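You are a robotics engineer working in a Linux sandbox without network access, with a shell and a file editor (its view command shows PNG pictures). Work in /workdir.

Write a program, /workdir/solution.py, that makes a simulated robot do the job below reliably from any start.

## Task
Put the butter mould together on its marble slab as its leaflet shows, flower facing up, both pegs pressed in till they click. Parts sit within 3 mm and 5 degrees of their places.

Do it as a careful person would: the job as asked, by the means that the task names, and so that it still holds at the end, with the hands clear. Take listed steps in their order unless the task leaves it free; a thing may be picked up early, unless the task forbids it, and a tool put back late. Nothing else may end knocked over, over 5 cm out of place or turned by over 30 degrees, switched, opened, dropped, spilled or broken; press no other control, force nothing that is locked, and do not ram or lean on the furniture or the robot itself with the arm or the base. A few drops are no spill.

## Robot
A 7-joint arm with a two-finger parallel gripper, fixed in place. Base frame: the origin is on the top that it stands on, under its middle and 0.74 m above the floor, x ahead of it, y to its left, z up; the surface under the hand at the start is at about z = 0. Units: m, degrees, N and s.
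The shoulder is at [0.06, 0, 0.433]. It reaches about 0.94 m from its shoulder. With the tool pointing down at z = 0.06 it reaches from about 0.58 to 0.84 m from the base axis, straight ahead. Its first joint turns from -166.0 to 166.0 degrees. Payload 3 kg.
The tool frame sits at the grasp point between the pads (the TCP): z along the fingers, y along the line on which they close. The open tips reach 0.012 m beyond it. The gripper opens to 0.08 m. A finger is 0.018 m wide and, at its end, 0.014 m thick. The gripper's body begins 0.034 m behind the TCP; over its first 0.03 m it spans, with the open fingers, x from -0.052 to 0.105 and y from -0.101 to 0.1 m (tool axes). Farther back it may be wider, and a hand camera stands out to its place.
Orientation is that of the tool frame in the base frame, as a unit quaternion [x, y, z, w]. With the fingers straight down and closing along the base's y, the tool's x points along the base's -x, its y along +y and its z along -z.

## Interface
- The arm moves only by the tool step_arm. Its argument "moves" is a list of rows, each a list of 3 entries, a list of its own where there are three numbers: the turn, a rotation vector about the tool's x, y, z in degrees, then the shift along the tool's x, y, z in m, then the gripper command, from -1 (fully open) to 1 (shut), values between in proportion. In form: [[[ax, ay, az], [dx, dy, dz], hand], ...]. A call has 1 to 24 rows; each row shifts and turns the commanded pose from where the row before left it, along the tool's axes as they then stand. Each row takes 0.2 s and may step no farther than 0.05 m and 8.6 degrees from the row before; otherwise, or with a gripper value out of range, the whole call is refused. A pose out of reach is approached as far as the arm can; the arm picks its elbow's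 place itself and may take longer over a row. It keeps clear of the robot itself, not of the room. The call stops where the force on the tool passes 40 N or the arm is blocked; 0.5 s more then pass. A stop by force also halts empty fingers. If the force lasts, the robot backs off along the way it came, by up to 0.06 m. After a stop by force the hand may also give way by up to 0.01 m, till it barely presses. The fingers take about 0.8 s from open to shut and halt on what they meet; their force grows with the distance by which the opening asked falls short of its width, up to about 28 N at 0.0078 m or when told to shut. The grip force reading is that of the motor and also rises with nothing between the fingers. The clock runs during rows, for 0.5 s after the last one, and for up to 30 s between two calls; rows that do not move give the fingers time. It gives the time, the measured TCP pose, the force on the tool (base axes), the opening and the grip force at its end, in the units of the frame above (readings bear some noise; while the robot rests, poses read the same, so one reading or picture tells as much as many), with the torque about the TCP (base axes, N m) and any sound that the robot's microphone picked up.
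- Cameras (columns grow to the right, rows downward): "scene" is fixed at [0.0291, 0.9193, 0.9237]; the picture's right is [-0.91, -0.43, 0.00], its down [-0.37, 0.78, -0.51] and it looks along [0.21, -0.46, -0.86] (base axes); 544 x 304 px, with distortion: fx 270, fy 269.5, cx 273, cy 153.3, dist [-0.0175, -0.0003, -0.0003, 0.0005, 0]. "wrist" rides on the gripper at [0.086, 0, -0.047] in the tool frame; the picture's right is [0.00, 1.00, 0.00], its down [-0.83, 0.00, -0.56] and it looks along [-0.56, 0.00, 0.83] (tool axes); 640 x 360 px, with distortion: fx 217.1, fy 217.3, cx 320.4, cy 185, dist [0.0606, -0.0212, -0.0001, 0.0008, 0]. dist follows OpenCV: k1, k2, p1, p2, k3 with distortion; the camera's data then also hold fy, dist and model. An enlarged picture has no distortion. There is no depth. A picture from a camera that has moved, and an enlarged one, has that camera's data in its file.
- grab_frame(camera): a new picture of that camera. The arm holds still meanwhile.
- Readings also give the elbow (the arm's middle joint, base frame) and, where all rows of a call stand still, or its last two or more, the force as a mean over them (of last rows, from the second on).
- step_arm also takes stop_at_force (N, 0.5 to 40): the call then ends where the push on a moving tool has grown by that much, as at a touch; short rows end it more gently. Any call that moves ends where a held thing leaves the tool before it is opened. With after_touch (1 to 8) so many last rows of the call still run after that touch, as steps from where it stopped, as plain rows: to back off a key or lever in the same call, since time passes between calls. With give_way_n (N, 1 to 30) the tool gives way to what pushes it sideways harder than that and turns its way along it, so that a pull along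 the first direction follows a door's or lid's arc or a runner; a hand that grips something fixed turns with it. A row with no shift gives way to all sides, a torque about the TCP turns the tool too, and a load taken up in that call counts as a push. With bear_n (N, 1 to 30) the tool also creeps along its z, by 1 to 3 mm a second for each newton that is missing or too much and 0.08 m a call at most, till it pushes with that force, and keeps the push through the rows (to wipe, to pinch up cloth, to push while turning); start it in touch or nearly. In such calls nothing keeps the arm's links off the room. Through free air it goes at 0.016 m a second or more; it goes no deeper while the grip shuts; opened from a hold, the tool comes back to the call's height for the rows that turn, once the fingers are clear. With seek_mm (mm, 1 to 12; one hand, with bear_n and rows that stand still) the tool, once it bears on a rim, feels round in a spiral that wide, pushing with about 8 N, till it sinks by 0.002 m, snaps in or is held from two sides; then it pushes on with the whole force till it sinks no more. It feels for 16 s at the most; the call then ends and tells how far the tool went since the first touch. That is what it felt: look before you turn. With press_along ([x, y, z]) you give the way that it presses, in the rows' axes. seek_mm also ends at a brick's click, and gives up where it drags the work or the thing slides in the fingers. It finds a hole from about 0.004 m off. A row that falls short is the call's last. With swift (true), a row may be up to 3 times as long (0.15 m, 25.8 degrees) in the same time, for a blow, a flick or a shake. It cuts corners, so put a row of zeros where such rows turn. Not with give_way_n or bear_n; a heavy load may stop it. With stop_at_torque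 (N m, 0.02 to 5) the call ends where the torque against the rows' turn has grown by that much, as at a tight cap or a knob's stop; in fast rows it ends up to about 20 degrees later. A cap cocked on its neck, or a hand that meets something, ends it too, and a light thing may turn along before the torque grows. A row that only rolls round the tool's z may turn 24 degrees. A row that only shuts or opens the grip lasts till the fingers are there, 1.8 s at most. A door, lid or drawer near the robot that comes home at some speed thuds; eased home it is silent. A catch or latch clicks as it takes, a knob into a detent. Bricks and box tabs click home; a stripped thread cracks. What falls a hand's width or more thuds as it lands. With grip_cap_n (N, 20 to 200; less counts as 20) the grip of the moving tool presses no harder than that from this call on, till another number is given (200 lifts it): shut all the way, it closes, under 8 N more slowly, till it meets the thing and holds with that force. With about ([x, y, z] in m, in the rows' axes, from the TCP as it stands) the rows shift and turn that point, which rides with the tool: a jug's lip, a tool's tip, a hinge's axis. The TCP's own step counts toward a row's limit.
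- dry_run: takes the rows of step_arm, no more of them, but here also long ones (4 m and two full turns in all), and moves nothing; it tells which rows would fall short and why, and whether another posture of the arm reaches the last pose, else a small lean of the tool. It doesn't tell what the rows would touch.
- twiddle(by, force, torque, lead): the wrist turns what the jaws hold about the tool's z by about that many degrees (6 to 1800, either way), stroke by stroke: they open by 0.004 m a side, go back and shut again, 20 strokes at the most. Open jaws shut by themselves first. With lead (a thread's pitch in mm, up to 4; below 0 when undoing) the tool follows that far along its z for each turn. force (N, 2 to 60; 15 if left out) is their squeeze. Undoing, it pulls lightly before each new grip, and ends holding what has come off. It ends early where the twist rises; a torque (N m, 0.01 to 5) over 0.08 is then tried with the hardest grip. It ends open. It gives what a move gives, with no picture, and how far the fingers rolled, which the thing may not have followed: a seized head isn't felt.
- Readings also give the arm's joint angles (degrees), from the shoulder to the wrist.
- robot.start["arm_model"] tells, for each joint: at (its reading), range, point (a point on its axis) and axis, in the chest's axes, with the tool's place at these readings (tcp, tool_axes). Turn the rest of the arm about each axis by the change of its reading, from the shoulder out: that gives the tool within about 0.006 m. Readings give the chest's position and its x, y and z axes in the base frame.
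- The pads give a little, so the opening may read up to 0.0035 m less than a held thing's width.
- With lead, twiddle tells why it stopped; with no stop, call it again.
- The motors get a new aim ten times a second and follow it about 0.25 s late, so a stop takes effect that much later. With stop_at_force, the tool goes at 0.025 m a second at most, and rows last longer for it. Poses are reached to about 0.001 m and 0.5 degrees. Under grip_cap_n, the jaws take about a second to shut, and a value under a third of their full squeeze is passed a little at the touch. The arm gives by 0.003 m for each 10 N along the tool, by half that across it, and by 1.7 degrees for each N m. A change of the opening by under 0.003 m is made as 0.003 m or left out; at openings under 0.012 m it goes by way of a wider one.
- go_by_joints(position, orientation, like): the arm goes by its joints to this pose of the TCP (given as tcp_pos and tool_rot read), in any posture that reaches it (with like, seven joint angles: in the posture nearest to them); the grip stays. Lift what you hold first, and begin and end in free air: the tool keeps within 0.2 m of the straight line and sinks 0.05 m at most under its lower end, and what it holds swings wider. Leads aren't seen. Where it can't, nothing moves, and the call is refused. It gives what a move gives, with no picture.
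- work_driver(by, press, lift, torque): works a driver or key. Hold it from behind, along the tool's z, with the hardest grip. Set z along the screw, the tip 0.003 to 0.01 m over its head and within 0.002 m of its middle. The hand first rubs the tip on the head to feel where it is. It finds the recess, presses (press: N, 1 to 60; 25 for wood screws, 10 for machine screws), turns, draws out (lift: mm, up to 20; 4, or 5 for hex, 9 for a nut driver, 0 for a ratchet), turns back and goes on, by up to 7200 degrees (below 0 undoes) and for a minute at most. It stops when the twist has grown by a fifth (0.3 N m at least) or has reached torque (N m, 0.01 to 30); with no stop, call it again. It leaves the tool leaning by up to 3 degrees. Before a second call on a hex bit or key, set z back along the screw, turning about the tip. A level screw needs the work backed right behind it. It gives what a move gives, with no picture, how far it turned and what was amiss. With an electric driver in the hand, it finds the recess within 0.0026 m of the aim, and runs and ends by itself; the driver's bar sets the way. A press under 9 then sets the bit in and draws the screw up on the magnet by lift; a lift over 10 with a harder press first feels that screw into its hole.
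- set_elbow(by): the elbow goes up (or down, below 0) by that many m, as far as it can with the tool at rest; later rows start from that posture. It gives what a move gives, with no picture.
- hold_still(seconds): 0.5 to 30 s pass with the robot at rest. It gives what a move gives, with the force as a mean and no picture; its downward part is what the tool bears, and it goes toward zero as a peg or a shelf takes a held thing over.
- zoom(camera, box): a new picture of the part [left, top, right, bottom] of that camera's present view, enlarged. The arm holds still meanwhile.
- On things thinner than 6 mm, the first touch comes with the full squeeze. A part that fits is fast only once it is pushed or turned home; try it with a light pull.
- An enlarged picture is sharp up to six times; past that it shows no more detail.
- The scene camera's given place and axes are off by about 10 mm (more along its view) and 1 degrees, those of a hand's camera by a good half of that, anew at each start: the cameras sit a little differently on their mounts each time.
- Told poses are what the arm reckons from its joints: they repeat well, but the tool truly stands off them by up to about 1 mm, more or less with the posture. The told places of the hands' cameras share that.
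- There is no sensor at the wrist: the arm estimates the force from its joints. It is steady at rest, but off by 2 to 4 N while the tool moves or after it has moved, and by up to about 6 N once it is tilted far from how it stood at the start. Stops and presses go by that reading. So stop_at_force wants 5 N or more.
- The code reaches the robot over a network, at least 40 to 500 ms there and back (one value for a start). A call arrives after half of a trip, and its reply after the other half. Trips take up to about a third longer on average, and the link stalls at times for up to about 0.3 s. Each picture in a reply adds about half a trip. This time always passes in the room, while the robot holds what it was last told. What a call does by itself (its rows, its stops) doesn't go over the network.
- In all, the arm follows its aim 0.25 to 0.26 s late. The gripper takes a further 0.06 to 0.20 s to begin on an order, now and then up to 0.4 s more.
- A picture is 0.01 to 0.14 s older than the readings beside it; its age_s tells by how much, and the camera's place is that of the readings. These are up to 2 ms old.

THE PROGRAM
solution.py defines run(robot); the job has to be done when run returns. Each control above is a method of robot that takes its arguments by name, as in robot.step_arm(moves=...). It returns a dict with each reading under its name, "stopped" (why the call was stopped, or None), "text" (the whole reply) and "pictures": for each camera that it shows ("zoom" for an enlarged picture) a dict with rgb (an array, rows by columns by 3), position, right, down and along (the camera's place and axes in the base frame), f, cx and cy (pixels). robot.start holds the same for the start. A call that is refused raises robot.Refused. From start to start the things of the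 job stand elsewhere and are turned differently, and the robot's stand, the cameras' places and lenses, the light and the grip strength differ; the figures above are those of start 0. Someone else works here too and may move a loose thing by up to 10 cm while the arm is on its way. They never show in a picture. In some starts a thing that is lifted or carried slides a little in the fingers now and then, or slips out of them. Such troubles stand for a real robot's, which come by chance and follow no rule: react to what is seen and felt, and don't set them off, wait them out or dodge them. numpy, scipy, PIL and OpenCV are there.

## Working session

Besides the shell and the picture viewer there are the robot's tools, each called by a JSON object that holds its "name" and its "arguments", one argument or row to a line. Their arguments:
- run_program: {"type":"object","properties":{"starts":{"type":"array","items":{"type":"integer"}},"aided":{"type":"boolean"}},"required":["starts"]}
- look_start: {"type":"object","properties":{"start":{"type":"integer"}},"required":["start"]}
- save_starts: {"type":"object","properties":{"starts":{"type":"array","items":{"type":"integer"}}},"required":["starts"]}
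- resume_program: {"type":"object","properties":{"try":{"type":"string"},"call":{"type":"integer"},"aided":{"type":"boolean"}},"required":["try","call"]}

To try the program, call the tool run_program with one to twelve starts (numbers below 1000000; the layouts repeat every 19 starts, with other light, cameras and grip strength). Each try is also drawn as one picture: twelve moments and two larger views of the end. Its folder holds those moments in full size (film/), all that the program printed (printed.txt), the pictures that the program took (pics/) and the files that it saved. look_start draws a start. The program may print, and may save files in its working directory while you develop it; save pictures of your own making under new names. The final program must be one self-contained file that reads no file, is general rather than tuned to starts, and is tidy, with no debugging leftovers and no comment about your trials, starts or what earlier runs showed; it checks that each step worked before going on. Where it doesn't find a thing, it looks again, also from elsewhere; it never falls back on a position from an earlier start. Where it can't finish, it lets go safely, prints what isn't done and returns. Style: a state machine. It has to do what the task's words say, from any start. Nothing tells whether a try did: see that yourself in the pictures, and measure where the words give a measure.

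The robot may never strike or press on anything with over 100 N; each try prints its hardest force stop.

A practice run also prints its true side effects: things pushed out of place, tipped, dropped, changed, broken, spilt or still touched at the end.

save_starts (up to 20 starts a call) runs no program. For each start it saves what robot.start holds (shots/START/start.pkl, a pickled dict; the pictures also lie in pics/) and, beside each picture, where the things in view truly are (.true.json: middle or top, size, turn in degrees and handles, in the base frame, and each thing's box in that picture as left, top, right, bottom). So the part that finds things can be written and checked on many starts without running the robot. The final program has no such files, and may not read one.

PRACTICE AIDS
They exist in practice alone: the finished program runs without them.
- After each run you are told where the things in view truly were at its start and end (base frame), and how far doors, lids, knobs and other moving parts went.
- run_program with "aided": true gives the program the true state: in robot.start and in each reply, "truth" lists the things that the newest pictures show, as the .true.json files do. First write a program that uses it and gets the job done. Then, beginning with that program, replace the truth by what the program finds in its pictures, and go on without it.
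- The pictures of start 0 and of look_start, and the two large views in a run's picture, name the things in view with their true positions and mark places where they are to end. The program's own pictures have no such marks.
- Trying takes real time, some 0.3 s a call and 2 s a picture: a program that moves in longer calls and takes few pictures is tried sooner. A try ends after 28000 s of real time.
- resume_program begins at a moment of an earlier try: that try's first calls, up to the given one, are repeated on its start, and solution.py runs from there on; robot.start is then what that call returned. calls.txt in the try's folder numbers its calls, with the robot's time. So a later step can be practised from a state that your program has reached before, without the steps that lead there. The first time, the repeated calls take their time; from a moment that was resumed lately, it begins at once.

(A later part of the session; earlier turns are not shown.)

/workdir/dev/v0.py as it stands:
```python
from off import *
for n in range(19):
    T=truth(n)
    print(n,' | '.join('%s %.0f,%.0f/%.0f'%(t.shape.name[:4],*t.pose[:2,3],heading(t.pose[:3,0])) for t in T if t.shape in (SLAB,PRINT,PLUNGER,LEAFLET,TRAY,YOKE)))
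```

```bash
cd /workdir; cat dev/tail.py dev/off.py dev/lg.sh dev/keep.sh dev/u5.py; ls data | head -50; df -h /workdir | tail -1
```

```text
# ======================================================================= development only
import pickle, time, traceback, copy
np.set_printoptions(precision=1, suppress=True, linewidth=200)
NAMES = {'grooved marble slab': SLAB, 'long mould board': LONG_BOARD, 'short mould board': SHORT_BOARD, 'walnut yoke': YOKE,
         'carved flower print': PRINT, 'butter plunger': PLUNGER, 'boxwood peg': PEG, 'butter mould leaflet': LEAFLET,
         'mould parts board': TRAY, 'mould board rack': TRAY}
LOG = []
COST = {}
T0 = time.time()
LIMIT = 6600
STOP = None
TXT = open('log.txt', 'w')
def say(*a):
    print(*a, file=TXT, flush=True)
_print = print
def print(*a, **k):
    if 'file' in k or a[0] not in ('check', 'press'): _print(*a, **k)
    if 'file' not in k: _print('   !!', *a, file=TXT, flush=True)
def desc(p): return '%.1f %.1f %.1f yaw %.1f tilt %.1f' % (*p[:3, 3], heading(p[:3, 0]), slant(p[:3, 2]))
def plain(t): return None if t is None else (t.shape.name, t.pose.copy())
import io, base64
SAVED = {}
RESUME = None
SHAPES = {s.name: s for s in (*NAMES.values(), RAILS, HOLDER)}
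CLASSES = {c.__name__: c for c in (Thing, Scene, Eye, Boxes, Transfer, Goal)}
def freeze(job):
    class P(pickle.Pickler):
        def persistent_id(self, o): return o.name if isinstance(o, Shape) else o.__name__ if isinstance(o, type) and o.__name__ in CLASSES else None
    f = io.BytesIO()
    P(f).dump(({k: v for k, v in vars(job).items() if k not in ('robot', 'arm', 'views', 'wide')}, {k: v for k, v in vars(job.arm).items() if k != 'robot'}))
    return zlib.compress(f.getvalue())
def thaw(data):
    class U(pickle.Unpickler):
        def persistent_load(self, n): return SHAPES.get(n) or CLASSES[n]
    return U(io.BytesIO(zlib.decompress(data))).load()
import zlib
class Spy:
    def __init__(self, robot):
        self.r, self.start, self.Refused, self.n, self.t, self.truth, self.job = robot, robot.start, robot.Refused, 0, 0, None, None
    def __getattr__(self, name):
        def call(**k):
            self.n += 1
            if time.time() - T0 > LIMIT: raise SystemError('out of real time')
            t0 = time.time()
            try:
                r = getattr(self.r, name)(**k)
                c = COST.setdefault(name, [0, 0, 0]); c[0] += 1; c[1] += time.time() - t0; c[2] += r.get('t', self.t) - self.t
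            except self.Refused as e:
                say('   #%d %s REFUSED %s' % (self.n, name, e), self.job.arm.joints.round(), np.round(k.get('like', []))); raise
            self.t = r.get('t', self.t)
            if r.get('truth'): self.truth = r['truth']
            e = dict(n=self.n, call=name, args=k, reply={a: b for a, b in r.items() if a not in ('pictures', 'text', 'arm_model')})
            for cam, p in (r.get('pictures') or {}).items():
                j, sc = self.job, self.job.scene
                e['pic'] = dict(cam=cam, data={a: b for a, b in p.items() if a != 'rgb'}, opening=j.arm.opening, mount=j.eye.mount.copy(), cast=j.eye.cast.copy(),
                                state=self.state, slab=plain(sc.slab), loose=[plain(t) for t in sc.loose], fixtures=[plain(t) for t in sc.fixtures],
                                filled=[sc.places.index(t) for t in sc.filled], held=[plain(t) for t in j.held], tool=j.arm.pose.copy(),
                                aim=j.arm.aim.copy(), part=plain(j.transfer.part) if j.transfer else None, goal=j.transfer.goal.pose.copy() if j.transfer else None)
            LOG.append(e)
            if name == 'dry_run':
                if 'fall short' in r['text']: say('   #%d dry_run %s' % (self.n, r['text'][:300]))
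            elif r.get('stopped') or r.get('heard') or 'out of reach' in r['text']:
                say('   #%d %s stopped=%s heard=%s f=%s tcp=%s w=%.1f q=%s' % (self.n, name, r.get('stopped'), r.get('heard'), r.get('force'), np.array(r['tcp_pos']) * 1e3, r['gripper_width'] * 1e3, np.round(r['joint angles'])))
            if name == 'go_by_joints' and np.abs(np.array(r['joint angles']) - k['like']).max() > 6 and abs(k['like'][1]) > 8:
                say('   #%d posture off' % self.n, np.array(k['like']), np.array(r['joint angles']))
            return r
        return call
def versus(thing):
    T = SPY.truth or []
    T = T if isinstance(T, list) else T['things']
    c = [t for t in T if NAMES.get(t['name']) is thing.shape]
    if not c: return ''
    mid = carry(thing.pose, (thing.shape.corners.max(0) + thing.shape.corners.min(0)) / 2)
    t = min(c, key=lambda t: np.linalg.norm(np.array(t['centre']) * 1e3 - mid))
    yaw = t.get('yaw', 0) + (90 if thing.shape is YOKE else 180 if thing.shape is LONG_BOARD else 0)
    per = 360 if thing.shape is LONG_BOARD else 180
    return '[err %s %.0f truetilt %s]' % (mid - np.array(t['centre']) * 1e3, 0 if thing.shape.round else (heading(thing.pose[:3, 0]) - yaw + per / 2) % per - per / 2, t.get('tilt'))
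def traced(cls, name, after=None):
    f = getattr(cls, name)
    def g(self, *a, **k):
        t0 = time.process_time()
        if cls is Job and name in STATES:
            SPY.state = name; say('%s #%d t=%.0f real=%.0f' % (name.upper(), SPY.n, SPY.t, time.time() - T0))
            if STOP and STOP(self, name): raise SystemError('stop')
            SAVED[SPY.n] = (name, freeze(self))
        r = f(self, *a, **k)
        if after: after(self, r, *a)
        if time.process_time() - t0 > 4: say('   (%s took %.0f s cpu)' % (name, time.process_time() - t0))
        return r
    g.__name__ = name
    setattr(cls, name, g)
def listing(things):
    for t in things: say('     ', t.shape.name, desc(t.pose), versus(t))
def plan_text(j, r):
    t = j.transfer
    if t and r and r.__name__ in ('approach', 'bring'):
        q = [posture(p @ t.hold)[0] for p in (t.part.pose, t.goal.pose)]
        say('   plan', t.part.shape.name, 'cost %.1f' % t.cost, 'hold', t.hold[:3, 3], 'tilt %.0f' % slant(-(t.part.pose @ t.hold)[:3, 2]), 'w', t.width, 'drop', t.goal.drop, 'seat' if t.goal.place else 'rest ' + desc(t.goal.pose), 'q', *[None if a is None else a.round() for a in q])
def measured(j, r):
    t = j.transfer
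    d = inverse(t.goal.pose) @ j.held[0].pose
    say('   #%d sup %s off %s %s hold %s %s slab %s' % (SPY.n, '%.2f %.2f' % tuple(r)[:2] if r else '', d[:3, 3], turn_of(d), t.hold[:3, 3], '%.1f' % slant(-t.hold[:3, 2]), desc(j.scene.slab.pose)), versus(j.held[0]), versus(j.scene.slab))
STATES = [n for n in 'survey calibrate search choose approach grip bring align insert put_down release press verify inspect wind_up make_room slide'.split() if hasattr(Job, n)]
AFTER = dict(survey=lambda j, r: listing([j.scene.slab]),
             calibrate=lambda j, r: (listing(j.scene.things()), say('   mount', j.eye.mount[:3, 3], turn_of(j.eye.mount).round(2).tolist(), 'cast', j.eye.cast.round(2).tolist(), 'unknown', len(j.scene.unknown.poses), 'leads', *j.leads)),
             search=lambda j, r: listing(j.scene.loose), choose=plan_text,
             approach=lambda j, r: listing([j.transfer.part]),
             grip=lambda j, r: say('   width %.1f' % j.arm.opening, 'q', j.arm.joints.round()),
             insert=lambda j, r: say('   ends', (inverse(j.transfer.goal.pose) @ j.held[0].pose)[:3, 3], 'q', j.arm.joints.round()))
for n in STATES: traced(Job, n, AFTER.get(n))
traced(Job, 'measure', measured)
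def run(robot):
    global SPY
    SPY = Spy(robot)
    SPY.job = Job(SPY)
    t0 = time.time()
    try:
        SPY.job.run()
    except Exception:
        say(traceback.format_exc()[-1500:]); _print(traceback.format_exc()[-200:])
    finally:
        pickle.dump(LOG, open('log.pkl', 'wb')); pickle.dump(SAVED, open('states.pkl', 'wb'))
        say('cost', {k: [round(x) for x in v] for k, v in COST.items()})
        _print('calls', SPY.n, 'sim', SPY.t, 'real %.0f' % (time.time() - t0), 'cpu %.0f' % time.process_time(), 'setbacks', SPY.job.setbacks)
import sys,pickle,glob,json,time,os
src=''.join(open(f).read() for f in sorted(glob.glob('/workdir/src/*.py')))
open('/tmp/full.py','w').write(src); sys.path.insert(0,'/tmp')
from full import *
from PIL import Image,ImageDraw
np.set_printoptions(precision=2,suppress=True,linewidth=200)
NAMES={'grooved marble slab':SLAB,'long mould board':LONG_BOARD,'short mould board':SHORT_BOARD,'walnut yoke':YOKE,'carved flower print':PRINT,'butter plunger':PLUNGER,'boxwood peg':PEG,'butter mould leaflet':LEAFLET,'mould parts board':TRAY,'mould board rack':TRAY}
def truth_things(L):
    out=[]
    for t in L:
        if t['name'] in NAMES:
            s=NAMES[t['name']]; yaw=t.get('yaw',0)+(90 if s is YOKE else 180 if s is LONG_BOARD else 0)
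            out.append(Thing(s,shift(t['centre'][0]*1e3,t['centre'][1]*1e3,t['foot_top_z'][0]*1e3)@spin(yaw*Z)))
    return out
def truth(n): return truth_things(json.load(open(f'/workdir/shots/{n%19}/pics/000_scene.true.json'))['things'])
def survey(d):
    log,T=pickle.load(open(d+'/survey.pkl','rb'))
    e=Eye()
    return [(tag,View(p,fingers(w),e)) for tag,p,w,q in log]
def draw(v,things,others=(),s=1,col='red'):
    im=Image.fromarray((255*(v.image/255.)**.7).astype('u1'));im=im.resize((im.size[0]*s,im.size[1]*s),Image.BICUBIC);D=ImageDraw.Draw(im)
    if things:
        P,n=v.outline(things,others,3)
        for x,y in (v.project(P)+.5)*s-.5: D.point((round(x),round(y)),fill=col)
    return im
def sheet(ims,out,cols=3,scale=1):
    w=max(i.size[0] for i in ims);h=max(i.size[1] for i in ims);M=Image.new('RGB',(w*cols,h*((len(ims)+cols-1)//cols)))
    for i,im in enumerate(ims): M.paste(im,((i%cols)*w,(i//cols)*h))
    if scale!=1: M=M.resize((int(M.size[0]*scale),int(M.size[1]*scale)),Image.LANCZOS)
    M.save(out)
def classes(v):
    c={k:v.colour(k)[0] for k in ('wood','white','green','blue')}; a=np.stack([np.maximum(c['wood'],c['white']),np.maximum(c['green']*.6,c['white']),np.maximum(c['blue'],c['white'])],2)*(.4+.6*v.unblocked[...,None])
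    return Image.fromarray((255*a).astype('u1'))
def desc(p): return '%.1f %.1f %.1f yaw %.1f tilt %.1f'%(*p[:3,3],heading(p[:3,0]),slant(p[:3,2]))

E6=Eye();E6.mount=twisted(np.array([3.5,0,11.5,-.06,.5,.08]))
def old(name,e=E6):
    p=pickle.load(open('/workdir/runs/'+name+'.pkl','rb'));p['rgb']=np.array(Image.open('/workdir/runs/'+name+'.png').convert('RGB'))
    return View(p,fingers(p.get('w',80)),e)
def crop(v,things,others,P,s,size=(440,440)):
    u=v.project(np.array(P,float));x0,y0=int(u[0]-size[0]/s/2),int(u[1]-size[1]/s/2)
    return draw(v,things,others,s).crop((x0*s,y0*s,x0*s+size[0],y0*s+size[1]))
def wire(im,v,boxes,s=1,col='yellow'):
    D=ImageDraw.Draw(im);C=grid((-1,1),(-1,1),(-1,1))
    for p,h in zip(boxes.poses,boxes.halves):
        for a,b in itertools.combinations(C,2):
            if (a!=b).sum()==1:
                u=v.project(carry(p,np.linspace(a*h,b*h,30)))
                for c,d in zip(u,u[1:]):
                    if min(*c,*d)>-3000: D.line([*((c+.5)*s),*((d+.5)*s)],fill=col)
    return im


SHAPES={s.name:s for s in NAMES.values()};SHAPES.update({'rails':RAILS,'peg holder':HOLDER})
def thing(p): return None if p is None else Thing(SHAPES[p[0]],p[1].copy())
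class Run:
    def __init__(self,name):
        self.dir='/workdir/runs/'+name if '/' not in name else name
        self.log=pickle.load(open(self.dir+'/log.pkl','rb'));self.pics={e['n']:e for e in self.log if 'pic' in e};self.eye=Eye();self.cache={}
        F=sorted((f for f in glob.glob(self.dir.replace('/runs/','/data/')+'/*.png') if not os.path.basename(f).startswith('000')),key=lambda f:int(os.path.basename(f).split('_')[0]));F=F[len(F)-len(self.pics):];self.files=dict(zip(self.pics,F))
        self.start=int(name.split('start')[1])
    def view(self,n):
        if n not in self.cache:
            p=self.pics[n]['pic'];d=dict(p['data']);d['rgb']=np.array(Image.open(self.files[n]).convert('RGB'))
            self.cache[n]=View(d,fingers(p['opening']),self.eye)
        return self.cache[n]
    def numbers(self,state=None,lo=0,hi=1e9): return [n for n,e in self.pics.items() if lo<=n<=hi and state in (None,e['pic']['state'])]
    def views(self,*a,**k): return [self.view(n) for n in self.numbers(*a,**k)]
    def scene(self,n,table=True):
        p=self.pics[n]['pic'];self.eye.mount,self.eye.cast=p['mount'].copy(),p['cast'].copy()
        s=Scene();s.slab=thing(p['slab']);s.loose=[thing(t) for t in p['loose']];s.fixtures=[thing(t) for t in p['fixtures']];s.filled=[s.places[i] for i in p['filled']]
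        if table: s.map_table(self.views('survey')[:7])
        return s
    def truth(self,n):
        T=self.pics[n]['reply'].get('truth') or [];return truth_things(T if isinstance(T,list) else T['things'])
def err(t,T):
    c=[misfit(t.shape,t.pose,u.pose) for u in T if u.shape is t.shape]
    return '%.1f/%.1f'%min(c) if c else '?'
import io,zlib
CLASSES={c.__name__:c for c in (Thing,Scene,Eye,Boxes,Transfer,Goal)}
def thaw(data):
    class U(pickle.Unpickler):
        def persistent_load(self,n): return SHAPES.get(n) or CLASSES[n]
    return U(io.BytesIO(zlib.decompress(data))).load()
def state(run,n):
    S=pickle.load(open(f'/workdir/runs/{run}/states.pkl','rb'));n=max(k for k in S if k<=n);a,b=thaw(S[n][1])
    j=Job.__new__(Job);vars(j).update(a);j.arm=Arm.__new__(Arm);vars(j.arm).update(b);return j
def calls(run): return {e['n']:e for e in pickle.load(open(f'/workdir/runs/{run}/log.pkl','rb'))}
def P(r,off=0):
    p=shift(*(np.multiply(r['tcp_pos'],1e3)+off));p[:3,:3]=Rotation.from_quat(r['tool_rot']).as_matrix();return p
#!/bin/bash
# lg.sh RUN : compact log
sed 's/stopped in row/row/; s/: the force on the tool changed by as much as was asked; the commanded pose now lies on the row.s line, as far along as the tool got//; s/ truetilt / t/g; s/  */ /g' /workdir/runs/$1/log.txt | grep -v 'took .* cpu' | cut -c1-${2:-230}
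#!/bin/bash
# keep.sh 024 : copy pictures of a batch out of runs/
cd /workdir; mkdir -p data
for d in runs/$1_*; do n=$(basename $d); mkdir -p data/$n; [ -d $d/pics ] && cp $d/pics/*.png data/$n/; done; du -sh data
from off import *
def scene(n):
    T=truth(n);sc=Scene();sc.slab=[t for t in T if t.shape is SLAB][0]
    sc.loose=[t for t in T if t.shape.pinches];sc.fixtures=[t for t in T if t.shape in(TRAY,LEAFLET)]
    for t in sc.loose:
        st={PEG:HOLDER,LONG_BOARD:RAILS,SHORT_BOARD:RAILS}.get(t.shape)
        if st: sc.fixtures.append(Thing(st,t.pose))
    sc.unknown=Boxes(np.zeros((0,4,4)),np.zeros((0,3)))
    return sc
if __name__=='__main__':
  rnd=np.random.default_rng(0)
  for n in (range(19) if len(sys.argv)<2 else map(int,sys.argv[1:])):
    sc=scene(n);out=[];here=hand_pose((400,100,350),14,0);q=posture(here)[0];cpu=0
    def go(goal,hand,start=None):
        global q,here,cpu
        t0=time.time();ob=sc.obstacles();q=lifted(here,q,hand,ob,20)[1];last=lifted(goal,posture(goal)[0],hand,ob,20)[1]
        try: H=route(q,last,hand,ob,rnd);r='%d^%d'%(len(H),link_frames(np.vstack([q,hops([q,*H],3)]))[2][:,2,3].max())
        except NoWay:
            r='NOWAY'
            for j in (q,last):
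                F=link_frames(j[None]);print('    ',j.round(),F[2][0][:3,3].round(),[B.clearance(f,o)[0].round() for B,f in zip((FOREARM_BOXES,WRIST_BOXES,hand),F) for o in (FIXED,ob)])
        cpu=max(cpu,time.time()-t0);here=goal;q=posture(goal)[0];return r
    while sc.empty:
        shape=sc.empty[0].shape;places=[p for p in sc.empty if p.shape is shape]
        P=[plan_transfer(t,seat_goals(sc,places),[],sc.obstacles(t),[]) for t in sc.loose if t.shape is shape]
        P=[p for p in P if p]
        if not P:
            out.append(shape.name[:5]+' NONE');sc.loose.remove([t for t in sc.loose if t.shape is shape][0]);sc.filled.append(places[0]);continue
        p=min(P,key=lambda p:p.cost)
        a=go(p.part.pose@p.hold@shift(z=-STAND_OFF),hand_boxes(p.width+22));here=p.part.pose@p.hold;q=posture(here,q)[0];sc.loose.remove(p.part)
        b=go(shift(z=shape.hover+15-p.goal.drop)@p.goal.pose@p.hold,hand_boxes(p.width)+shape.boxes.moved(inverse(p.hold)))
        here=p.goal.pose@p.hold@shift(z=-STAND_OFF);q=posture(here,q)[0]
        out.append('%s%.0f %s %s'%(shape.name[:2],p.cost,a,b));sc.filled.append(p.goal.place)
    print(n,'%.1fs'%cpu,'|'.join(out))
024_start0
024_start11
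024_start13
024_start15
024_start16
024_start18
024_start2
024_start3
024_start4
024_start5
024_start8
024_start9
/dev/vda        252G  3.2G   78G   4% /
```

```bash
cd /workdir; dev/lg.sh 024_start15 260 | head -220
```

```text
SURVEY #0 t=0 real=0
 slab 289.4 -125.0 5.1 yaw 133.4 tilt 0.1 [err [-3.5 6. 5.1] 0 t0]
CALIBRATE #16 t=20 real=102
 slab 291.2 -130.9 0.1 yaw 133.1 tilt 0.2 [err [-1.8 0.1 0.1] 0 t0]
 leaflet 471.3 -290.8 0.6 yaw -135.2 tilt 0.0 [err [-2.8 -0.7 -0.4] -0 t0]
 tray 500.4 84.2 -0.9 yaw 34.7 tilt 0.1 [err [-1.6 -0.8 -5.9] -0 t0]
 tray 128.7 -307.0 0.3 yaw 44.6 tilt 0.2 [err [ -2.3 1. -12.7] -0 t0]
 mount [-9.3 -0.4 3.8] [-0.25, 0.31, 0.21] cast [0.03999999910593033, 0.0, -0.03999999910593033] unknown 63 leads [ 150 -260 34] [520 80 34] [790 40 34]
SEARCH #31 t=68 real=250
 flower print 130.7 -234.5 7.4 yaw 45.0 tilt 0.7 [err [-1.2 0.4 -0.6] -0 t0]
 yoke 41.2 -352.9 7.9 yaw 135.0 tilt 0.3 [err [-0.8 1. -0.1] 0 t0]
 yoke 76.3 -317.8 7.8 yaw 135.0 tilt 0.5 [err [-1.6 0.2 -0.2] 0 t0]
 peg 104.4 -416.6 7.8 yaw 0.1 tilt 0.3 [err [-1.3 0.4 0.3] 0 t0]
 peg 139.6 -381.5 7.5 yaw -0.7 tilt 0.4 [err [-1.1 0.7 0. ] 0 t0]
 plunger 238.0 -277.0 6.8 yaw 163.4 tilt 0.1 [err [-1.9 0.9 -1.2] 0 t0]
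SEARCH #38 t=80 real=337
 flower print 130.7 -234.5 7.4 yaw 45.0 tilt 0.7 [err [-1.2 0.4 -0.6] -0 t0]
 long board 534.8 35.8 7.4 yaw -145.0 tilt 0.7 [err [-1.4 0.2 -0.6] 0 t0]
 long board 499.9 85.4 7.3 yaw 35.0 tilt 0.2 [err [-2.1 0.5 -0.7] 0 t0]
 short board 419.7 103.5 7.3 yaw 35.1 tilt 0.7 [err [-1.9 0.4 -0.7] 0 t0]
 short board 510.0 167.9 7.6 yaw 34.8 tilt 1.7 [err [-1.6 0.9 -0.5] -0 t0]
 yoke 41.2 -352.9 7.9 yaw 135.0 tilt 0.3 [err [-0.8 1. -0.1] 0 t0]
 yoke 76.3 -317.8 7.8 yaw 135.0 tilt 0.5 [err [-1.6 0.2 -0.2] 0 t0]
 peg 104.4 -416.6 7.8 yaw 0.1 tilt 0.3 [err [-1.3 0.4 0.3] 0 t0]
 peg 139.6 -381.5 7.5 yaw -0.7 tilt 0.4 [err [-1.1 0.7 0. ] 0 t0]
 plunger 238.0 -277.0 6.8 yaw 163.4 tilt 0.1 [err [-1.9 0.9 -1.2] 0 t0]
CHOOSE #45 t=108 real=435
 plan flower print cost 3.0 hold [ 0. 0. 19.5] tilt 10 w 54 drop 0 seat q [-87. 40. 1. 164. -21. -19. 68.] [-36. 34. 2. 163. -7. -7. 20.]
APPROACH #45 t=108 real=436
 #49 posture off [-103.4 24.6 4.8 165.7 -62.1 -3.7 98. ] [-102.7 24.4 5. 166.6 -56.1 -4.3 92.9]
 flower print 132.1 -234.5 8.5 yaw 45.0 tilt 0.2 [err [0.1 0.5 0.5] -0 t0]
GRIP #50 t=139 real=508
 width 53.4 q [-78. 42. -12. 161. -46. -22. 91.]
BRING #53 t=145 real=525
ALIGN #56 t=150 real=544
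 #58 sup 0.75 0.77 off [-0.5 1.5 34.2] [ 0.2 0.6 -0.2] hold [-0.3 0.1 20.5] 10.8 slab 291.7 -130.1 -0.0 yaw 133.2 tilt 0.1 [err [-1.1 0.7 0.2] 0 t0] [err [-1.3 0.9 -0. ] 0 t0]
 #61 sup 0.85 0.81 off [ 0.5 0.5 16. ] [-0.3 -0.5 -0. ] hold [-0.6 0.1 20.2] 10.4 slab 291.9 -130.1 0.1 yaw 133.2 tilt 0.1 [err [-0.8 0.9 0.1] 0 t1] [err [-1.1 0.9 0.1] 0 t0]
INSERT #61 t=154 real=572
 #62 step_arm stopped=row 6 heard=None f=[-1.4, 1.0, 2.3] tcp=[ 292.4 -130.8 40.2] w=53.4 q=[-36. 34. -2. 162. -25. -5. 34.]
 ends [ 0.5 -0. -0. ] q [-36. 34. -2. 162. -25. -5. 34.]
RELEASE #62 t=159 real=585
VERIFY #64 t=162 real=593
 !! check flower print [0.6 0.4 0. ] 0.5 0.88 217
CHOOSE #65 t=162 real=596
 plan long board cost 1.4 hold [ 0. 0. 66.] tilt 0 w 12 drop 0.0 seat q [ 11. 33. -0. 142. 0. 6. -24.] [-33. 27. 17. 168. 30. -16. 0.]
APPROACH #65 t=162 real=596
 long board 500.0 85.6 7.1 yaw 35.0 tilt 0.2 [err [-1.9 0.7 -0.9] -0 t0]
GRIP #69 t=168 real=612
 width 11.8 q [ 11. 33. 0. 141. -1. 6. -23.]
BRING #72 t=174 real=626
ALIGN #75 t=180 real=651
 #77 sup 0.81 0.78 off [ 1.5 0.1 45. ] [-0.1 -0.6 -0. ] hold [-0.6 0.1 66.2] 0.4 slab 291.2 -130.4 -0.1 yaw 133.1 tilt 0.1 [err [-1. 0.1 -0.1] 0 t1] [err [-1.8 0.6 -0.1] 0 t0]
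 #80 sup 0.84 0.82 off [ 0.1 0.5 26.3] [0.1 0. 0.1] hold [-0.6 0.1 66.3] 0.4 slab 291.1 -130.8 -0.5 yaw 133.1 tilt 0.0 [err [-1.8 0.6 -0.2] 0 t0] [err [-1.9 0.2 -0.5] 0 t0]
INSERT #80 t=184 real=678
 #81 step_arm stopped=row 10 heard=None f=[-3.6, -0.5, -0.7] tcp=[ 315.8 -107.4 81.9] w=12.0 q=[ -5. 28. -1. 153. 112. 1. -71.]
 ends [-0.4 0.4 0.1] q [ -5. 28. -1. 153. 112. 1. -71.]
RELEASE #81 t=190 real=695
VERIFY #83 t=192 real=704
 !! check long board [-0.1 0.3 0.1] 0.1 0.74 101
CHOOSE #84 t=192 real=707
 plan long board cost 1.9 hold [ 0. 0. 66.] tilt 1 w 12 drop 0.0 seat q [ 6. 34. -1. 137. -0. 9. -30.] [ -7. 28. -10. 155. 118. 6. -88.]
APPROACH #84 t=192 real=707
 long board 534.2 36.8 7.1 yaw -145.0 tilt 0.3 [err [-1.6 0.9 -0.9] -0 t0]
GRIP #87 t=196 real=717
 width 12.0 q [ 5. 35. -1. 136. 0. 9. -31.]
BRING #90 t=202 real=730
ALIGN #93 t=208 real=750
 #95 sup 0.82 0.77 off [-1.2 2.1 46. ] [ 1. 0.5 -0.1] hold [ 0.5 -0.2 65.1] 0.9 slab 291.3 -130.5 -0.6 yaw 133.1 tilt 0.0 [err [-1.9 0.7 -0.6] 0 t0] [err [-1.7 0.5 -0.6] 0 t0]
 #98 sup 0.85 0.76 off [-0.5 -0.2 25.9] [-0.6 -0.1 0.1] hold [ 0.5 0. 65.3] 0.4 slab 291.5 -130.5 -0.5 yaw 133.1 tilt 0.0 [err [-1. 0.7 -0.5] 0 t1] [err [-1.5 0.5 -0.5] 0 t0]
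INSERT #98 t=212 real=779
 ends [ 0.5 -0.5 0. ] q [-15. 28. -4. 154. 120. 2. -92.]
RELEASE #99 t=218 real=796
VERIFY #101 t=222 real=807
 !! check long board [ 0.1 0.1 -0.1] 0.2 0.73 88
CHOOSE #102 t=222 real=810
 plan short board cost 0.5 hold [ 0. 0. 58.] tilt 1 w 10 drop 0.0 seat q [ 15. 31. 1. 153. 1. -3. -20.] [-33. 26. 0. 163. 0. -9. -76.]
APPROACH #102 t=222 real=811
 short board 420.5 103.6 7.5 yaw 35.0 tilt 0.2 [err [-1.4 0.6 -0.5] -0 t0]
GRIP #105 t=227 real=824
 width 9.9 q [ 15. 31. 1. 153. 2. -4. -21.]
BRING #108 t=233 real=837
ALIGN #112 t=240 real=868
 #114 sup 0.87 0.81 off [ 0.2 0.4 95. ] [ 0.1 -0.7 -0.4] hold [-0.1 0. 57.5] 0.5 slab 291.6 -130.1 -0.2 yaw 133.2 tilt 0.1 [err [-0.6 1.1 -0.3] -0 t0] [err [-1.3 0.9 -0.2] 0 t0]
 #117 sup 0.86 0.82 off [-0.1 0. 76.5] [0.2 0. 0.1] hold [-0.2 -0. 57.6] 0.5 slab 291.8 -130.0 -0.3 yaw 133.2 tilt 0.1 [err [-0.9 1. 0.1] 0 t1] [err [-1.2 1. -0.3] 0 t0]
INSERT #117 t=244 real=900
 #119 step_arm stopped=row 2 heard=None f=[-1.5, 1.5, -0.8] tcp=[ 332.9 -175.2 81.5] w=9.9 q=[-73. 31. 22. 152. -91. 12. -6.]
 ends [-0.6 -0. 0.4] q [-73. 31. 22. 152. -91. 12. -6.]
RELEASE #119 t=254 real=944
VERIFY #121 t=257 real=952
 !! check short board [-1.4 -1.4 0.6] 1.3 0.82 69
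CHOOSE #122 t=257 real=955
 plan short board cost 1.8 hold [ 0. 0. 58.] tilt 2 w 10 drop 0.0 seat q [ 18. 36. 2. 135. 3. 9. -18.] [ 14. 28. -16. 160. 132. 10. -176.]
APPROACH #122 t=257 real=955
 short board 510.8 167.1 8.3 yaw 34.9 tilt 0.6 [err [-1.3 0.8 0.3] -0 t0]
GRIP #126 t=264 real=972
 width 9.9 q [ 19. 36. 1. 136. -0. 8. -15.]
BRING #130 t=270 real=989
 #133 go_by_joints REFUSED it found no way there; nothing moved [-24. 22. 31. 147. 51. -1. -81.] [ -65. 12. 60. 156. 105. -11. -148.]
 #135 go_by_joints REFUSED it found no way there; nothing moved [ -79. 8. 71. 167. 58. -8. -101.] [ -83. 14. 74. 165. 130. -17. -184.]
 #136 step_arm stopped=None heard=None f=[-1.5, 0.7, -1.5] tcp=[ 289. -117.9 177.3] w=9.9 q=[ -91. -22. 92. 174. 90. 19. -127.]
 !! bring: the arm was stopped on its way
CHOOSE #136 t=278 real=1018
 plan short board cost 2.7 hold [ 0. 0. 58.] tilt 6 w 10 drop 0.0 seat q [ -80. 12. 71. 165. 113. -15. -164.] [ 14. 28. -16. 160. 132. 10. 4.]
BRING #136 t=278 real=1018
 #137 go_by_joints REFUSED it found no way there; nothing moved [ -91. -22. 92. 174. 90. 19. -127.] [-83. 14. 74. 165. 130. -17. -4.]
ALIGN #138 t=284 real=1038
 #140 sup 0.87 0.74 off [ 0.1 -0.3 93.8] [0.1 0.1 0. ] hold [-0.8 -0. 58.6] 0.2 slab 291.2 -130.5 0.1 yaw 133.2 tilt 0.1 [err [-0.8 0.4 0. ] 0 t1] [err [-1.8 0.5 0.1] 0 t0]
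 #143 sup 0.86 0.75 off [ 0.4 -0.6 76.2] [-0. 0.2 0. ] hold [-0.8 -0. 58.7] 0.2 slab 291.1 -130.6 0.2 yaw 133.2 tilt 0.2 [err [-1.3 0.5 0.5] 0 t1] [err [-1.9 0.5 0.2] 0 t0]
INSERT #143 t=288 real=1065
 #145 step_arm stopped=row 2 heard=None f=[-0.9, 1.6, 4.7] tcp=[251.4 -87. 82.7] w=9.9 q=[ 4. 27. -10. 158. 138. 6. -6.]
 ends [ 0.1 0.3 -0.2] q [ 4. 27. -10. 158. 138. 6. -6.]
RELEASE #145 t=297 real=1097
VERIFY #147 t=300 real=1104
 !! check short board [ 1. -0.2 0.9] 0.9 0.82 65
CHOOSE #148 t=300 real=1107
 plan yoke cost 2.2 hold [ 0. 0. 33.] tilt 0 w 18 drop 3.5 seat q [-94. 36. 0. 154. -0. -10. -48.] [-33. 20. -1. 162. -1. -1. -76.]
APPROACH #148 t=300 real=1109
 yoke 41.9 -352.9 7.0 yaw 135.0 tilt 0.4 [err [-0. 1.1 -1. ] 0 t0]
GRIP #153 t=309 real=1130
 width 17.3 q [-93. 36. -0. 154. -1. -11. -47.]
BRING #156 t=315 real=1141
ALIGN #159 t=320 real=1161
 #161 sup 0.83 0.83 off [-0.1 -0. 41.8] [-0.7 -0.7 -0.1] hold [ 0.1 0. 35.3] 0.6 slab 291.5 -130.1 -0.4 yaw 133.2 tilt 0.3 [err [-0.3 1.6 -1.3] 0 t1] [err [-1.5 0.8 -0.4] 0 t0]
 #164 sup 0.89 0.84 off [ 0. -0.1 24.9] [ 0.1 -0.5 -0.2] hold [ 0.2 0. 35.3] 0.7 slab 291.6 -130.0 -0.5 yaw 133.2 tilt 0.3 [err [-0.5 0.8 -1.3] 0 t0] [err [-1.5 0.9 -0.5] 0 t0]
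INSERT #164 t=324 real=1189
 ends [-0. 0.1 -0.6] q [-36. 20. 1. 162. -2. -2. -76.]
RELEASE #165 t=330 real=1203
VERIFY #167 t=332 real=1211
 !! check yoke [-0.4 -0.1 -0.5] 0.4 0.94 78
CHOOSE #168 t=332 real=1214
 plan yoke cost 4.2 hold [ 0. 0. 33.] tilt 1 w 18 drop 3.5 seat q [-86. 36. -1. 159. 1. -16. -42.] [ 13. 20. -13. 165. 133. 7. -176.]
APPROACH #168 t=332 real=1214
 yoke 77.4 -317.3 6.9 yaw 135.0 tilt 0.3 [err [-0.7 0.7 -1.1] 0 t0]
GRIP #172 t=338 real=1230
 width 17.3 q [-91. 36. 6. 159. 12. -16. -53.]
BRING #175 t=344 real=1243
 #179 go_by_joints REFUSED it found no way there; nothing moved [ -72. 2. 26. 166. 83. 6. -116.] [ -55. 9. 49. 166. 138. -10. -188.]
ALIGN #181 t=354 real=1283
 #183 sup 0.79 0.77 off [ 0.4 -0.2 44.5] [-0.8 -0.1 -0. ] hold [-0.5 -0. 32.3] 0.6 slab 291.3 -130.2 -0.6 yaw 133.2 tilt 0.3 [err [-1.3 -0.2 -0.5] 0 t2] [err [-1.7 0.7 -0.6] 0 t0]
 #184 step_arm stopped=None heard=None f=[-1.8, -0.2, -0.8] tcp=[235.7 -71.6 151. ] w=17.3 q=[ -41. 8. 42. 172. 112. -5. -155.]
 #186 sup 0.82 0.78 off [-0.2 -0.5 43.5] [-1.6 -0.4 0. ] hold [ 0.3 -0.1 32.4] 1.4 slab 291.4 -130.2 -0.6 yaw 133.2 tilt 0.3 [err [-0.8 1.4 -0.5] 0 t2] [err [-1.6 0.8 -0.6] 0 t0]
 #187 step_arm stopped=None heard=None f=[-1.0, -0.7, -0.9] tcp=[235.9 -71.9 149.7] w=17.3 q=[ -33. 7. 34. 172. 113. -4. -156.]
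 #189 sup 0.80 0.78 off [-0.4 -0.1 43.5] [-1.6 1.1 -0.5] hold [-0.5 -0.5 31.2] 1.9 slab 291.3 -130.3 -0.6 yaw 133.2 tilt 0.3 [err [-0.8 -0.2 0.5] -0 t2] [err [-1.8 0.7 -0.6] 0 t0]
 #190 step_arm stopped=None heard=None f=[-1.0, -0.7, -0.9] tcp=[235.9 -71.8 149.7] w=17.3 q=[ -33. 7. 34. 172. 113. -4. -155.]
 #192 sup 0.80 0.78 off [-0.4 -0.6 42.2] [-1.7 -0.3 -0. ] hold [ 0.3 -0.1 32.5] 1.6 slab 291.3 -130.3 -0.6 yaw 133.2 tilt 0.3 [err [-0.9 0.4 -0.8] 0 t2] [err [-1.7 0.6 -0.6] 0 t0]
 #193 step_arm stopped=None heard=None f=[-1.1, -0.7, -0.9] tcp=[235.9 -71.8 149.7] w=17.3 q=[ -33. 7. 34. 172. 113. -4. -155.]
 #195 sup 0.82 0.78 off [-0.4 -0.6 42.2] [-1.8 -0.4 -0. ] hold [ 0.3 -0.1 32.5] 1.7 slab 291.3 -130.3 -0.6 yaw 133.2 tilt 0.3 [err [-0.9 0.4 -0.8] 0 t2] [err [-1.7 0.7 -0.6] 0 t0]
 #196 step_arm stopped=None heard=None f=[-1.1, -0.7, -0.9] tcp=[235.9 -71.8 149.7] w=17.3 q=[ -33. 7. 34. 172. 113. -4. -155.]
INSERT #196 t=373 real=1380
 ends [-1.3 0.6 70.7] q [ -84. 10. 77. 166. 138. -15. -190.]
ALIGN #198 t=378 real=1400
 #200 sup 0.88 0.72 off [-0.5 0.7 70.5] [-1.8 -0.4 0. ] hold [ 0.3 -0.2 32.4] 1.9 slab 291.1 -130.1 -0.3 yaw 133.2 tilt 0.3 [err [-1.1 0.7 -0.2] 0 t1] [err [-2. 0.9 -0.3] 0 t0]
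 #203 sup 0.83 0.78 off [-0.7 -0.3 52.6] [-1. -0.2 -0.1] hold [ 0.3 -0.1 32.5] 2.0 slab 291.3 -130.0 -0.6 yaw 133.2 tilt 0.3 [err [-1.4 1.7 -0.3] 0 t0] [err [-1.7 0.9 -0.6] 0 t0]
 #206 sup 0.86 0.77 off [-0.9 0.6 51.8] [-1. -0.3 -0.1] hold [ 0.3 -0.2 32.5] 2.1 slab 291.2 -130.3 -0.7 yaw 133.1 tilt 0.2 [err [-0.8 1.1 -0.2] 0 t0] [err [-1.8 0.7 -0.7] 0 t0]
 #209 sup 0.82 0.77 off [-1. 0.5 51.8] [-1.2 -0.3 -0.1] hold [ 0.3 -0.2 32.5] 2.2 slab 291.2 -130.2 -0.7 yaw 133.1 tilt 0.3 [err [-0.8 1.2 -0.2] 0 t0] [err [-1.8 0.8 -0.7] 0 t0]
 #212 sup 0.83 0.77 off [-1. 0.5 51.7] [-1.2 -0.2 -0.1] hold [ 0.3 -0.1 32.5] 2.2 slab 291.2 -130.2 -0.6 yaw 133.1 tilt 0.3 [err [-0.7 1.2 -0.3] 0 t0] [err [-1.8 0.8 -0.6] 0 t0]
INSERT #213 t=397 real=1502
 #215 step_arm stopped=None heard=None f=[-2.5, 0.0, 0.3] tcp=[237.3 -72.1 188. ] w=17.3 q=[ -95. 8. 85. 165. 148. -16. -203.]
 ends [-1.4 0.8 80.5] q [ -95. 8. 85. 165. 148. -16. -203.]
ALIGN #215 t=402 real=1519
 #217 sup 0.87 0.72 off [-1. 0.8 80.2] [-1.6 -0.2 0. ] hold [ 0.3 -0.2 32.4] 2.3 slab 291.3 -130.1 -0.2 yaw 133.2 tilt 0.2 [err [-1.3 0.9 -0.3] 0 t1] [err [-1.7 0.8 -0.2] 0 t0]
 #218 step_arm stopped=None heard=None f=[-1.7, -1.5, -1.9] tcp=[236.9 -71.7 155.6] w=17.3 q=[ -27. 6. 29. 172. 119. -4. -160.]
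 #220 sup 0.86 0.78 off [-1.3 0.6 47.7] [-0.5 -0.3 -0.1] hold [ 0.4 -0.1 32.5] 2.1 slab 290.9 -130.2 -0.6 yaw 133.2 tilt 0.2 [err [-1.7 1.5 -0.2] 0 t0] [err [-2.1 0.7 -0.6] 0 t0]
 #221 step_arm stopped=None heard=None f=[-1.7, -1.7, -1.5] tcp=[237. -71.7 154.6] w=17.3 q=[ -26. 6. 27. 172. 120. -4. -162.]
 #223 sup 0.86 0.77 off [-1.2 0.7 47. ] [-0.6 -0.4 -0.1] hold [ 0.3 -0.2 32.4] 2.1 slab 291.2 -130.3 -0.7 yaw 133.2 tilt 0.2 [err [-1.5 1.3 -1. ] 0 t0] [err [-1.8 0.7 -0.7] 0 t0]
 #224 step_arm stopped=None heard=None f=[-1.8, -1.7, -1.5] tcp=[236.9 -71.7 154.6] w=17.3 q=[ -26. 6. 27. 172. 120. -4. -162.]
 #226 sup 0.86 0.77 off [-1.3 0.8 47. ] [-0.5 -0.4 -0.1] hold [ 0.3 -0.1 32.5] 2.0 slab 291.2 -130.3 -0.6 yaw 133.2 tilt 0.2 [err [-1.5 1.3 -1. ] 0 t0] [err [-1.8 0.6 -0.6] 0 t0]
 #227 step_arm stopped=None heard=None f=[-1.7, -1.7, -1.5] tcp=[236.9 -71.7 154.6] w=17.3 q=[ -26. 6. 27. 172. 120. -4. -162.]
 #229 sup 0.88 0.78 off [-1.2 0.8 47. ] [-0.5 -0.4 -0.1] hold [ 0.3 -0.1 32.4] 2.0 slab 291.2 -130.3 -0.6 yaw 133.2 tilt 0.2 [err [-1.5 1.3 -1. ] 0 t0] [err [-1.8 0.6 -0.6] 0 t0]
 #230 step_arm stopped=None heard=None f=[-1.8, -1.7, -1.5] tcp=[236.9 -71.7 154.6] w=17.3 q=[ -26. 6. 27. 172. 120. -4. -162.]
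INSERT #230 t=422 real=1616
 !! insert: the yoke does not go into its place
INSPECT #232 t=428 real=1638
 #233 step_arm stopped=None heard=None f=[-1.9, 0.1, 0.7] tcp=[236.4 -71.7 184.4] w=17.3 q=[ -86. 6. 76. 165. 152. -14. -206.]
 !! inspect: the arm was stopped on its way
CHOOSE #233 t=428 real=1643
 plan yoke cost 4.0 hold [ 0.3 -0.1 32.4] tilt 1 w 18 drop 5.5 seat q [ 52. 9. -88. 167. -144. -14. 66.] [ 7. 19. -7. 165. 127. 5. 10.]
BRING #233 t=428 real=1643
 #234 posture off [ -76.9 8.3 67.7 165.4 144.5 -12.4 -116.2] [ -71. 7.8 59.1 163.9 151. -12.6 -125.6]
 #235 posture off [-67.9 10.9 59.7 165.7 136.9 -11.2 -26. ] [-62.4 10.5 52.3 164. 143.6 -11.4 -35.1]
ALIGN #237 t=437 real=1678
 #239 sup 0.89 0.75 off [-1.6 -0.5 40.9] [0.3 0.1 0.1] hold [ 0.3 -0.2 32.5] 1.8 slab 290.9 -130.1 0.3 yaw 133.1 tilt 0.2 [err [-1.4 0.4 -0.1] 0 t1] [err [-2. 0.9 0.3] 0 t0]
 #240 step_arm stopped=None heard=None f=[-1.3, 1.1, -0.3] tcp=[235.6 -70.9 141.9] w=17.3 q=[-37. 13. 33. 167. 127. -7. 6.]
 #242 sup 0.91 0.75 off [-1.1 0.7 31.7] [0.5 0.1 0.2] hold [ 0.3 -0.1 32.5] 1.6 slab 291.1 -130.2 0.1 yaw 133.1 tilt 0.2 [err [-1.7 0.5 -0.6] 0 t1] [err [-1.9 0.8 0.1] 0 t0]
 #243 step_arm stopped=None heard=None f=[-1.3, 1.1, -0.2] tcp=[235.7 -70.9 141.9] w=17.3 q=[-37. 13. 33. 167. 127. -7. 6.]
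 #245 sup 0.90 0.75 off [-1.1 0.8 31.6] [0.7 0.1 0.2] hold [ 0.3 -0.1 32.5] 1.4 slab 291.0 -130.2 0.1 yaw 133.1 tilt 0.2 [err [-1.7 0.5 -0.6] 0 t1] [err [-1.9 0.8 0.1] 0 t0]
 #246 step_arm stopped=None heard=None f=[-1.3, 1.1, -0.2] tcp=[235.7 -70.9 141.9] w=17.3 q=[-37. 13. 33. 167. 127. -7. 6.]
 #248 sup 0.90 0.74 off [-1.1 0.8 31.7] [0.7 0.1 0.1] hold [ 0.3 -0.1 32.5] 1.3 slab 291.1 -130.3 0.1 yaw 133.1 tilt 0.2 [err [-1.7 0.5 -0.6] 0 t1] [err [-1.9 0.8 0.1] 0 t0]
 #249 step_arm stopped=None heard=None f=[-1.3, 1.1, -0.3] tcp=[235.7 -70.9 141.9] w=17.3 q=[-37. 13. 33. 167. 127. -7. 6.]
 #251 sup 0.91 0.74 off [-1.1 0.8 31.7] [0.8 0.1 0.1] hold [ 0.3 -0.1 32.5] 1.3 slab 291.1 -130.3 0.0 yaw 133.1 tilt 0.2 [err [-1.7 0.5 -0.6] 0 t1] [err [-1.9 0.7 0. ] 0 t0]
 #252 step_arm stopped=None heard=None f=[-1.3, 1.1, -0.3] tcp=[235.7 -70.9 141.9] w=17.3 q=[-37. 13. 33. 167. 127. -7. 6.]
INSERT #252 t=456 real=1761
 ends [-0.4 -0.5 57.8] q [-68. 12. 59. 164. 140. -15. -13.]
ALIGN #254 t=460 real=1775
 #256 sup 0.90 0.72 off [-1.2 -0.2 57.7] [0.7 0. 0.1] hold [ 0.3 -0.1 32.5] 1.4 slab 291.1 -130.2 -0.0 yaw 133.1 tilt 0.2 [err [-1. 0.8 -0.7] 0 t1] [err [-1.9 0.9 -0. ] 0 t0]
 #259 sup 0.89 0.74 off [-0.5 0.3 43.2] [ 0.5 -0.3 0. ] hold [ 0.3 -0.1 32.5] 1.3 slab 291.1 -130.2 0.1 yaw 133.1 tilt 0.2 [err [-1. 0.6 -0.1] 0 t1] [err [-1.9 0.9 0.1] 0 t0]
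 #262 sup 0.89 0.74 off [-0.5 0.2 43. ] [ 0.5 -0.2 0. ] hold [ 0.3 -0.1 32.5] 1.3 slab 291.0 -129.9 0.2 yaw 133.1 tilt 0.2 [err [-1. 0.6 -0.1] 0 t1] [err [-1.9 1.1 0.2] 0 t0]
 #265 sup 0.89 0.74 off [-0.7 0.1 42.9] [0.3 0.2 0. ] hold [ 0.3 -0.1 32.5] 1.3 slab 291.1 -130.3 0.3 yaw 133.1 tilt 0.2 [err [-0.9 0.3 -0.1] 0 t1] [err [-1.9 0.8 0.3] 0 t0]
 #268 sup 0.90 0.74 off [-0.5 0.3 43. ] [ 0.5 -0.3 0. ] hold [ 0.3 -0.1 32.5] 1.3 slab 291.1 -130.2 0.2 yaw 133.1 tilt 0.2 [err [-1. 0.6 -0.1] 0 t1] [err [-1.9 0.8 0.2] 0 t0]
INSERT #269 t=479 real=1860
 ends [-0.5 0.5 68.5] q [-84. 13. 75. 165. 138. -17. -11.]
ALIGN #271 t=482 real=1876
 #273 sup 0.89 0.74 off [-1. 0.3 68.4] [ 0.5 -0.1 0.1] hold [ 0.4 -0.1 32.5] 1.3 slab 291.2 -130.4 0.4 yaw 133.1 tilt 0.2 [err [-1.2 0. -0.5] 0 t1] [err [-1.8 0.6 0.4] 0 t0]
 #276 sup 0.89 0.74 off [-1.2 0. 50.8] [ 0.6 -0.1 0.1] hold [ 0.4 -0.1 32.6] 1.2 slab 291.1 -130.1 0.2 yaw 133.1 tilt 0.2 [err [-1.3 1.1 -0.5] 0 t1] [err [-1.9 0.9 0.2] 0 t0]
 #279 sup 0.91 0.74 off [-0.3 0.3 49.7] [ 0.5 -0.1 0.2] hold [ 0.4 -0.1 32.5] 1.3 slab 291.1 -130.1 0.4 yaw 133.1 tilt 0.2 [err [-1.7 0.7 -0.2] 0 t1] [err [-1.8 0.9 0.4] 0 t0]
 #282 sup 0.89 0.74 off [-1.2 -0.1 49.7] [ 0.6 -0.1 0.2] hold [ 0.4 -0.1 32.6] 1.1 slab 291.3 -130.1 0.5 yaw 133.1 tilt 0.2 [err [-0.8 0.8 -0.2] 0 t1] [err [-1.6 0.9 0.5] 0 t0]
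 #285 sup 0.91 0.75 off [ 0. -0.5 50.4] [ 0.6 -0.1 0.1] hold [ 0.4 -0.1 32.5] 1.2 slab 291.1 -130.1 0.2 yaw 133.1 tilt 0.2 [err [-1. 0.5 -0.8] 0 t1] [err [-1.8 0.9 0.2] 0 t0]
INSERT #286 t=501 real=1956
 !! insert: the yoke does not go into its place
INSPECT #288 t=505 real=1968
 #290 go_by_joints REFUSED it found no way there; nothing moved [-105. 12. 93. 164. 150. -21. -26.] [-72. 1. 44. 161. 84. 18. -3.]
 #292 go_by_joints REFUSED it found no way there; nothing moved [-118. 46. 90. 147. 122. -30. -57.] [-38. -9. -4. 159. 19. 57. 20.]
 #293 step_arm stopped=None heard=None f=[-3.3, 0.2, 0.2] tcp=[ 377.2 -202. 212.5] w=17.3 q=[-100. 41. 61. 128. 164. -33. -129.]
 !! inspect: the arm was stopped on its way
CHOOSE #293 t=511 real=1986
 plan yoke cost 4.1 hold [ 0.4 -0.1 32.5] tilt 26 w 18 drop 0.0 rest 380.0 330.0 0.0 yaw 45.9 tilt 0.0 q [-122. 3. 84. 157. 50. 30. 0.] [ 44. 41. 2. 136. 1. 3. -182.]
BRING #293 t=511 real=1990
 #294 go_by_joints REFUSED it found no way there; nothing moved [-100. 41. 61. 128. 164. -33. -129.] [ -47. 28. 44. 140. 101. -33. -136.]
 #296 go_by_joints REFUSED it found no way there; nothing moved [ -35. 24. 32. 139. 108. -27. -141.] [ -2. 32. 23. 139. 51. -13. -159.]
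PUT_DOWN #298 t=526 real=2040
```

```bash
cd /workdir; python dev/v0.py 2>&1 | head -60; ls runs/024_start15 runs/024_start15/film
```

```text
0 slab 262,477/-96 | yoke 280,180/0 | yoke 304,99/-70 | flow 260,277/-90 | plun 355,277/-90 | leaf 542,503/-93 | tray 310,225/-90
1 slab 253,133/-87 | yoke 219,-163/0 | yoke 219,-213/0 | flow 199,-66/-90 | plun 294,-66/-90 | tray 242,396/-92 | leaf 486,121/-89
2 slab 310,480/-90 | yoke 270,180/2 | yoke 271,130/2 | flow 247,277/-88 | plun 342,280/-88 | tray 298,226/-88 | leaf 536,474/-91
3 slab 325,-78/-128 | yoke 113,-283/-45 | yoke 78,-318/-45 | flow 168,-200/-135 | plun 235,-267/-135 | leaf 490,-269/-138 | tray 166,-272/-135
4 slab 365,-59/146 | yoke 113,-272/-42 | yoke 80,-309/-42 | flow 163,-187/-132 | plun 234,-250/-132 | tray 527,88/-135 | leaf 542,-225/-136
5 slab 292,175/-87 | yoke 280,-120/0 | yoke 280,-170/0 | flow 260,-23/-90 | plun 355,-23/-90 | leaf 544,162/-91 | tray 310,-75/-90
6 slab 310,480/-90 | yoke 280,180/0 | yoke 280,130/0 | flow 260,277/-90 | plun 355,277/-90 | tray 310,225/-90 | leaf 538,496/-85
7 slab 329,185/90 | yoke 280,-120/0 | yoke 280,-170/0 | flow 260,-23/-90 | plun 399,-33/92 | leaf 540,180/-90 | tray 300,461/-93
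8 slab 287,385/-86 | yoke 280,80/0 | yoke 280,30/0 | flow 260,177/-90 | plun 367,199/25 | tray 283,650/-93
9 slab 303,-123/38 | yoke 78,-318/-45 | yoke 42,-354/-45 | flow 132,-235/-135 | plun 232,-322/45 | tray 495,82/-130 | leaf 474,-290/-135
10 slab 365,-50/-138 | yoke 148,-247/-45 | yoke 113,-283/-45 | flow 203,-165/-135 | plun 270,-232/-135 | tray 558,150/-138 | leaf 548,-214/-135
11 slab 302,376/-86 | yoke 280,80/0 | yoke 280,30/0 | flow 260,177/-90 | plun 355,177/-90 | leaf 540,364/-86 | tray 310,125/-90 | tray 290,637/-100
12 slab 311,179/-85 | yoke 280,-120/0 | yoke 280,-170/0 | flow 260,-23/-90 | plun 399,-28/-85 | tray 310,-75/-90 | leaf 537,275/-89
13 slab 314,-124/-137 | yoke 78,-318/-45 | yoke 31,-381/68 | flow 132,-235/-135 | plun 199,-303/-135 | leaf 420,-340/-137 | tray 131,-308/-135 | tray 491,53/-135
14 slab 280,303/-5 | yoke 289,-19/7 | yoke 295,-68/7 | flow 257,75/-83 | plun 364,143/-81 | tray 308,536/-95 | leaf 540,280/-90
15 slab 293,-131/133 | yoke 78,-318/-45 | yoke 42,-354/-45 | flow 132,-235/-135 | plun 240,-278/163 | tray 131,-308/-135 | leaf 474,-290/-135
16 slab 346,-86/-135 | yoke 113,-283/-45 | yoke 74,-351/4 | flow 168,-200/-135 | plun 252,-267/32 | tray 166,-272/-135 | leaf 522,-249/-131
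17 slab 310,480/-90 | yoke 280,180/0 | yoke 280,130/0 | flow 260,277/-90 | plun 358,251/180 | tray 310,225/-90 | leaf 538,492/-89
18 slab 279,-48/124 | yoke 45,-269/-48 | yoke 1,-310/135 | flow 105,-190/-138 | plun 185,-270/-127 | leaf 417,-278/-136 | tray 99,-262/-138
runs/024_start15:
calls.txt
film
film.png
log.pkl
log.txt
pics
printed.txt
solution.py
states.pkl

runs/024_start15/film:
00_0s.png
01_42s.png
02_108s.png
03_177s.png
04_252s.png
05_353s.png
06_487s.png
07_682s.png
08_934s.png
09_1093s.png
10_1283s.png
11_1448s.png
```

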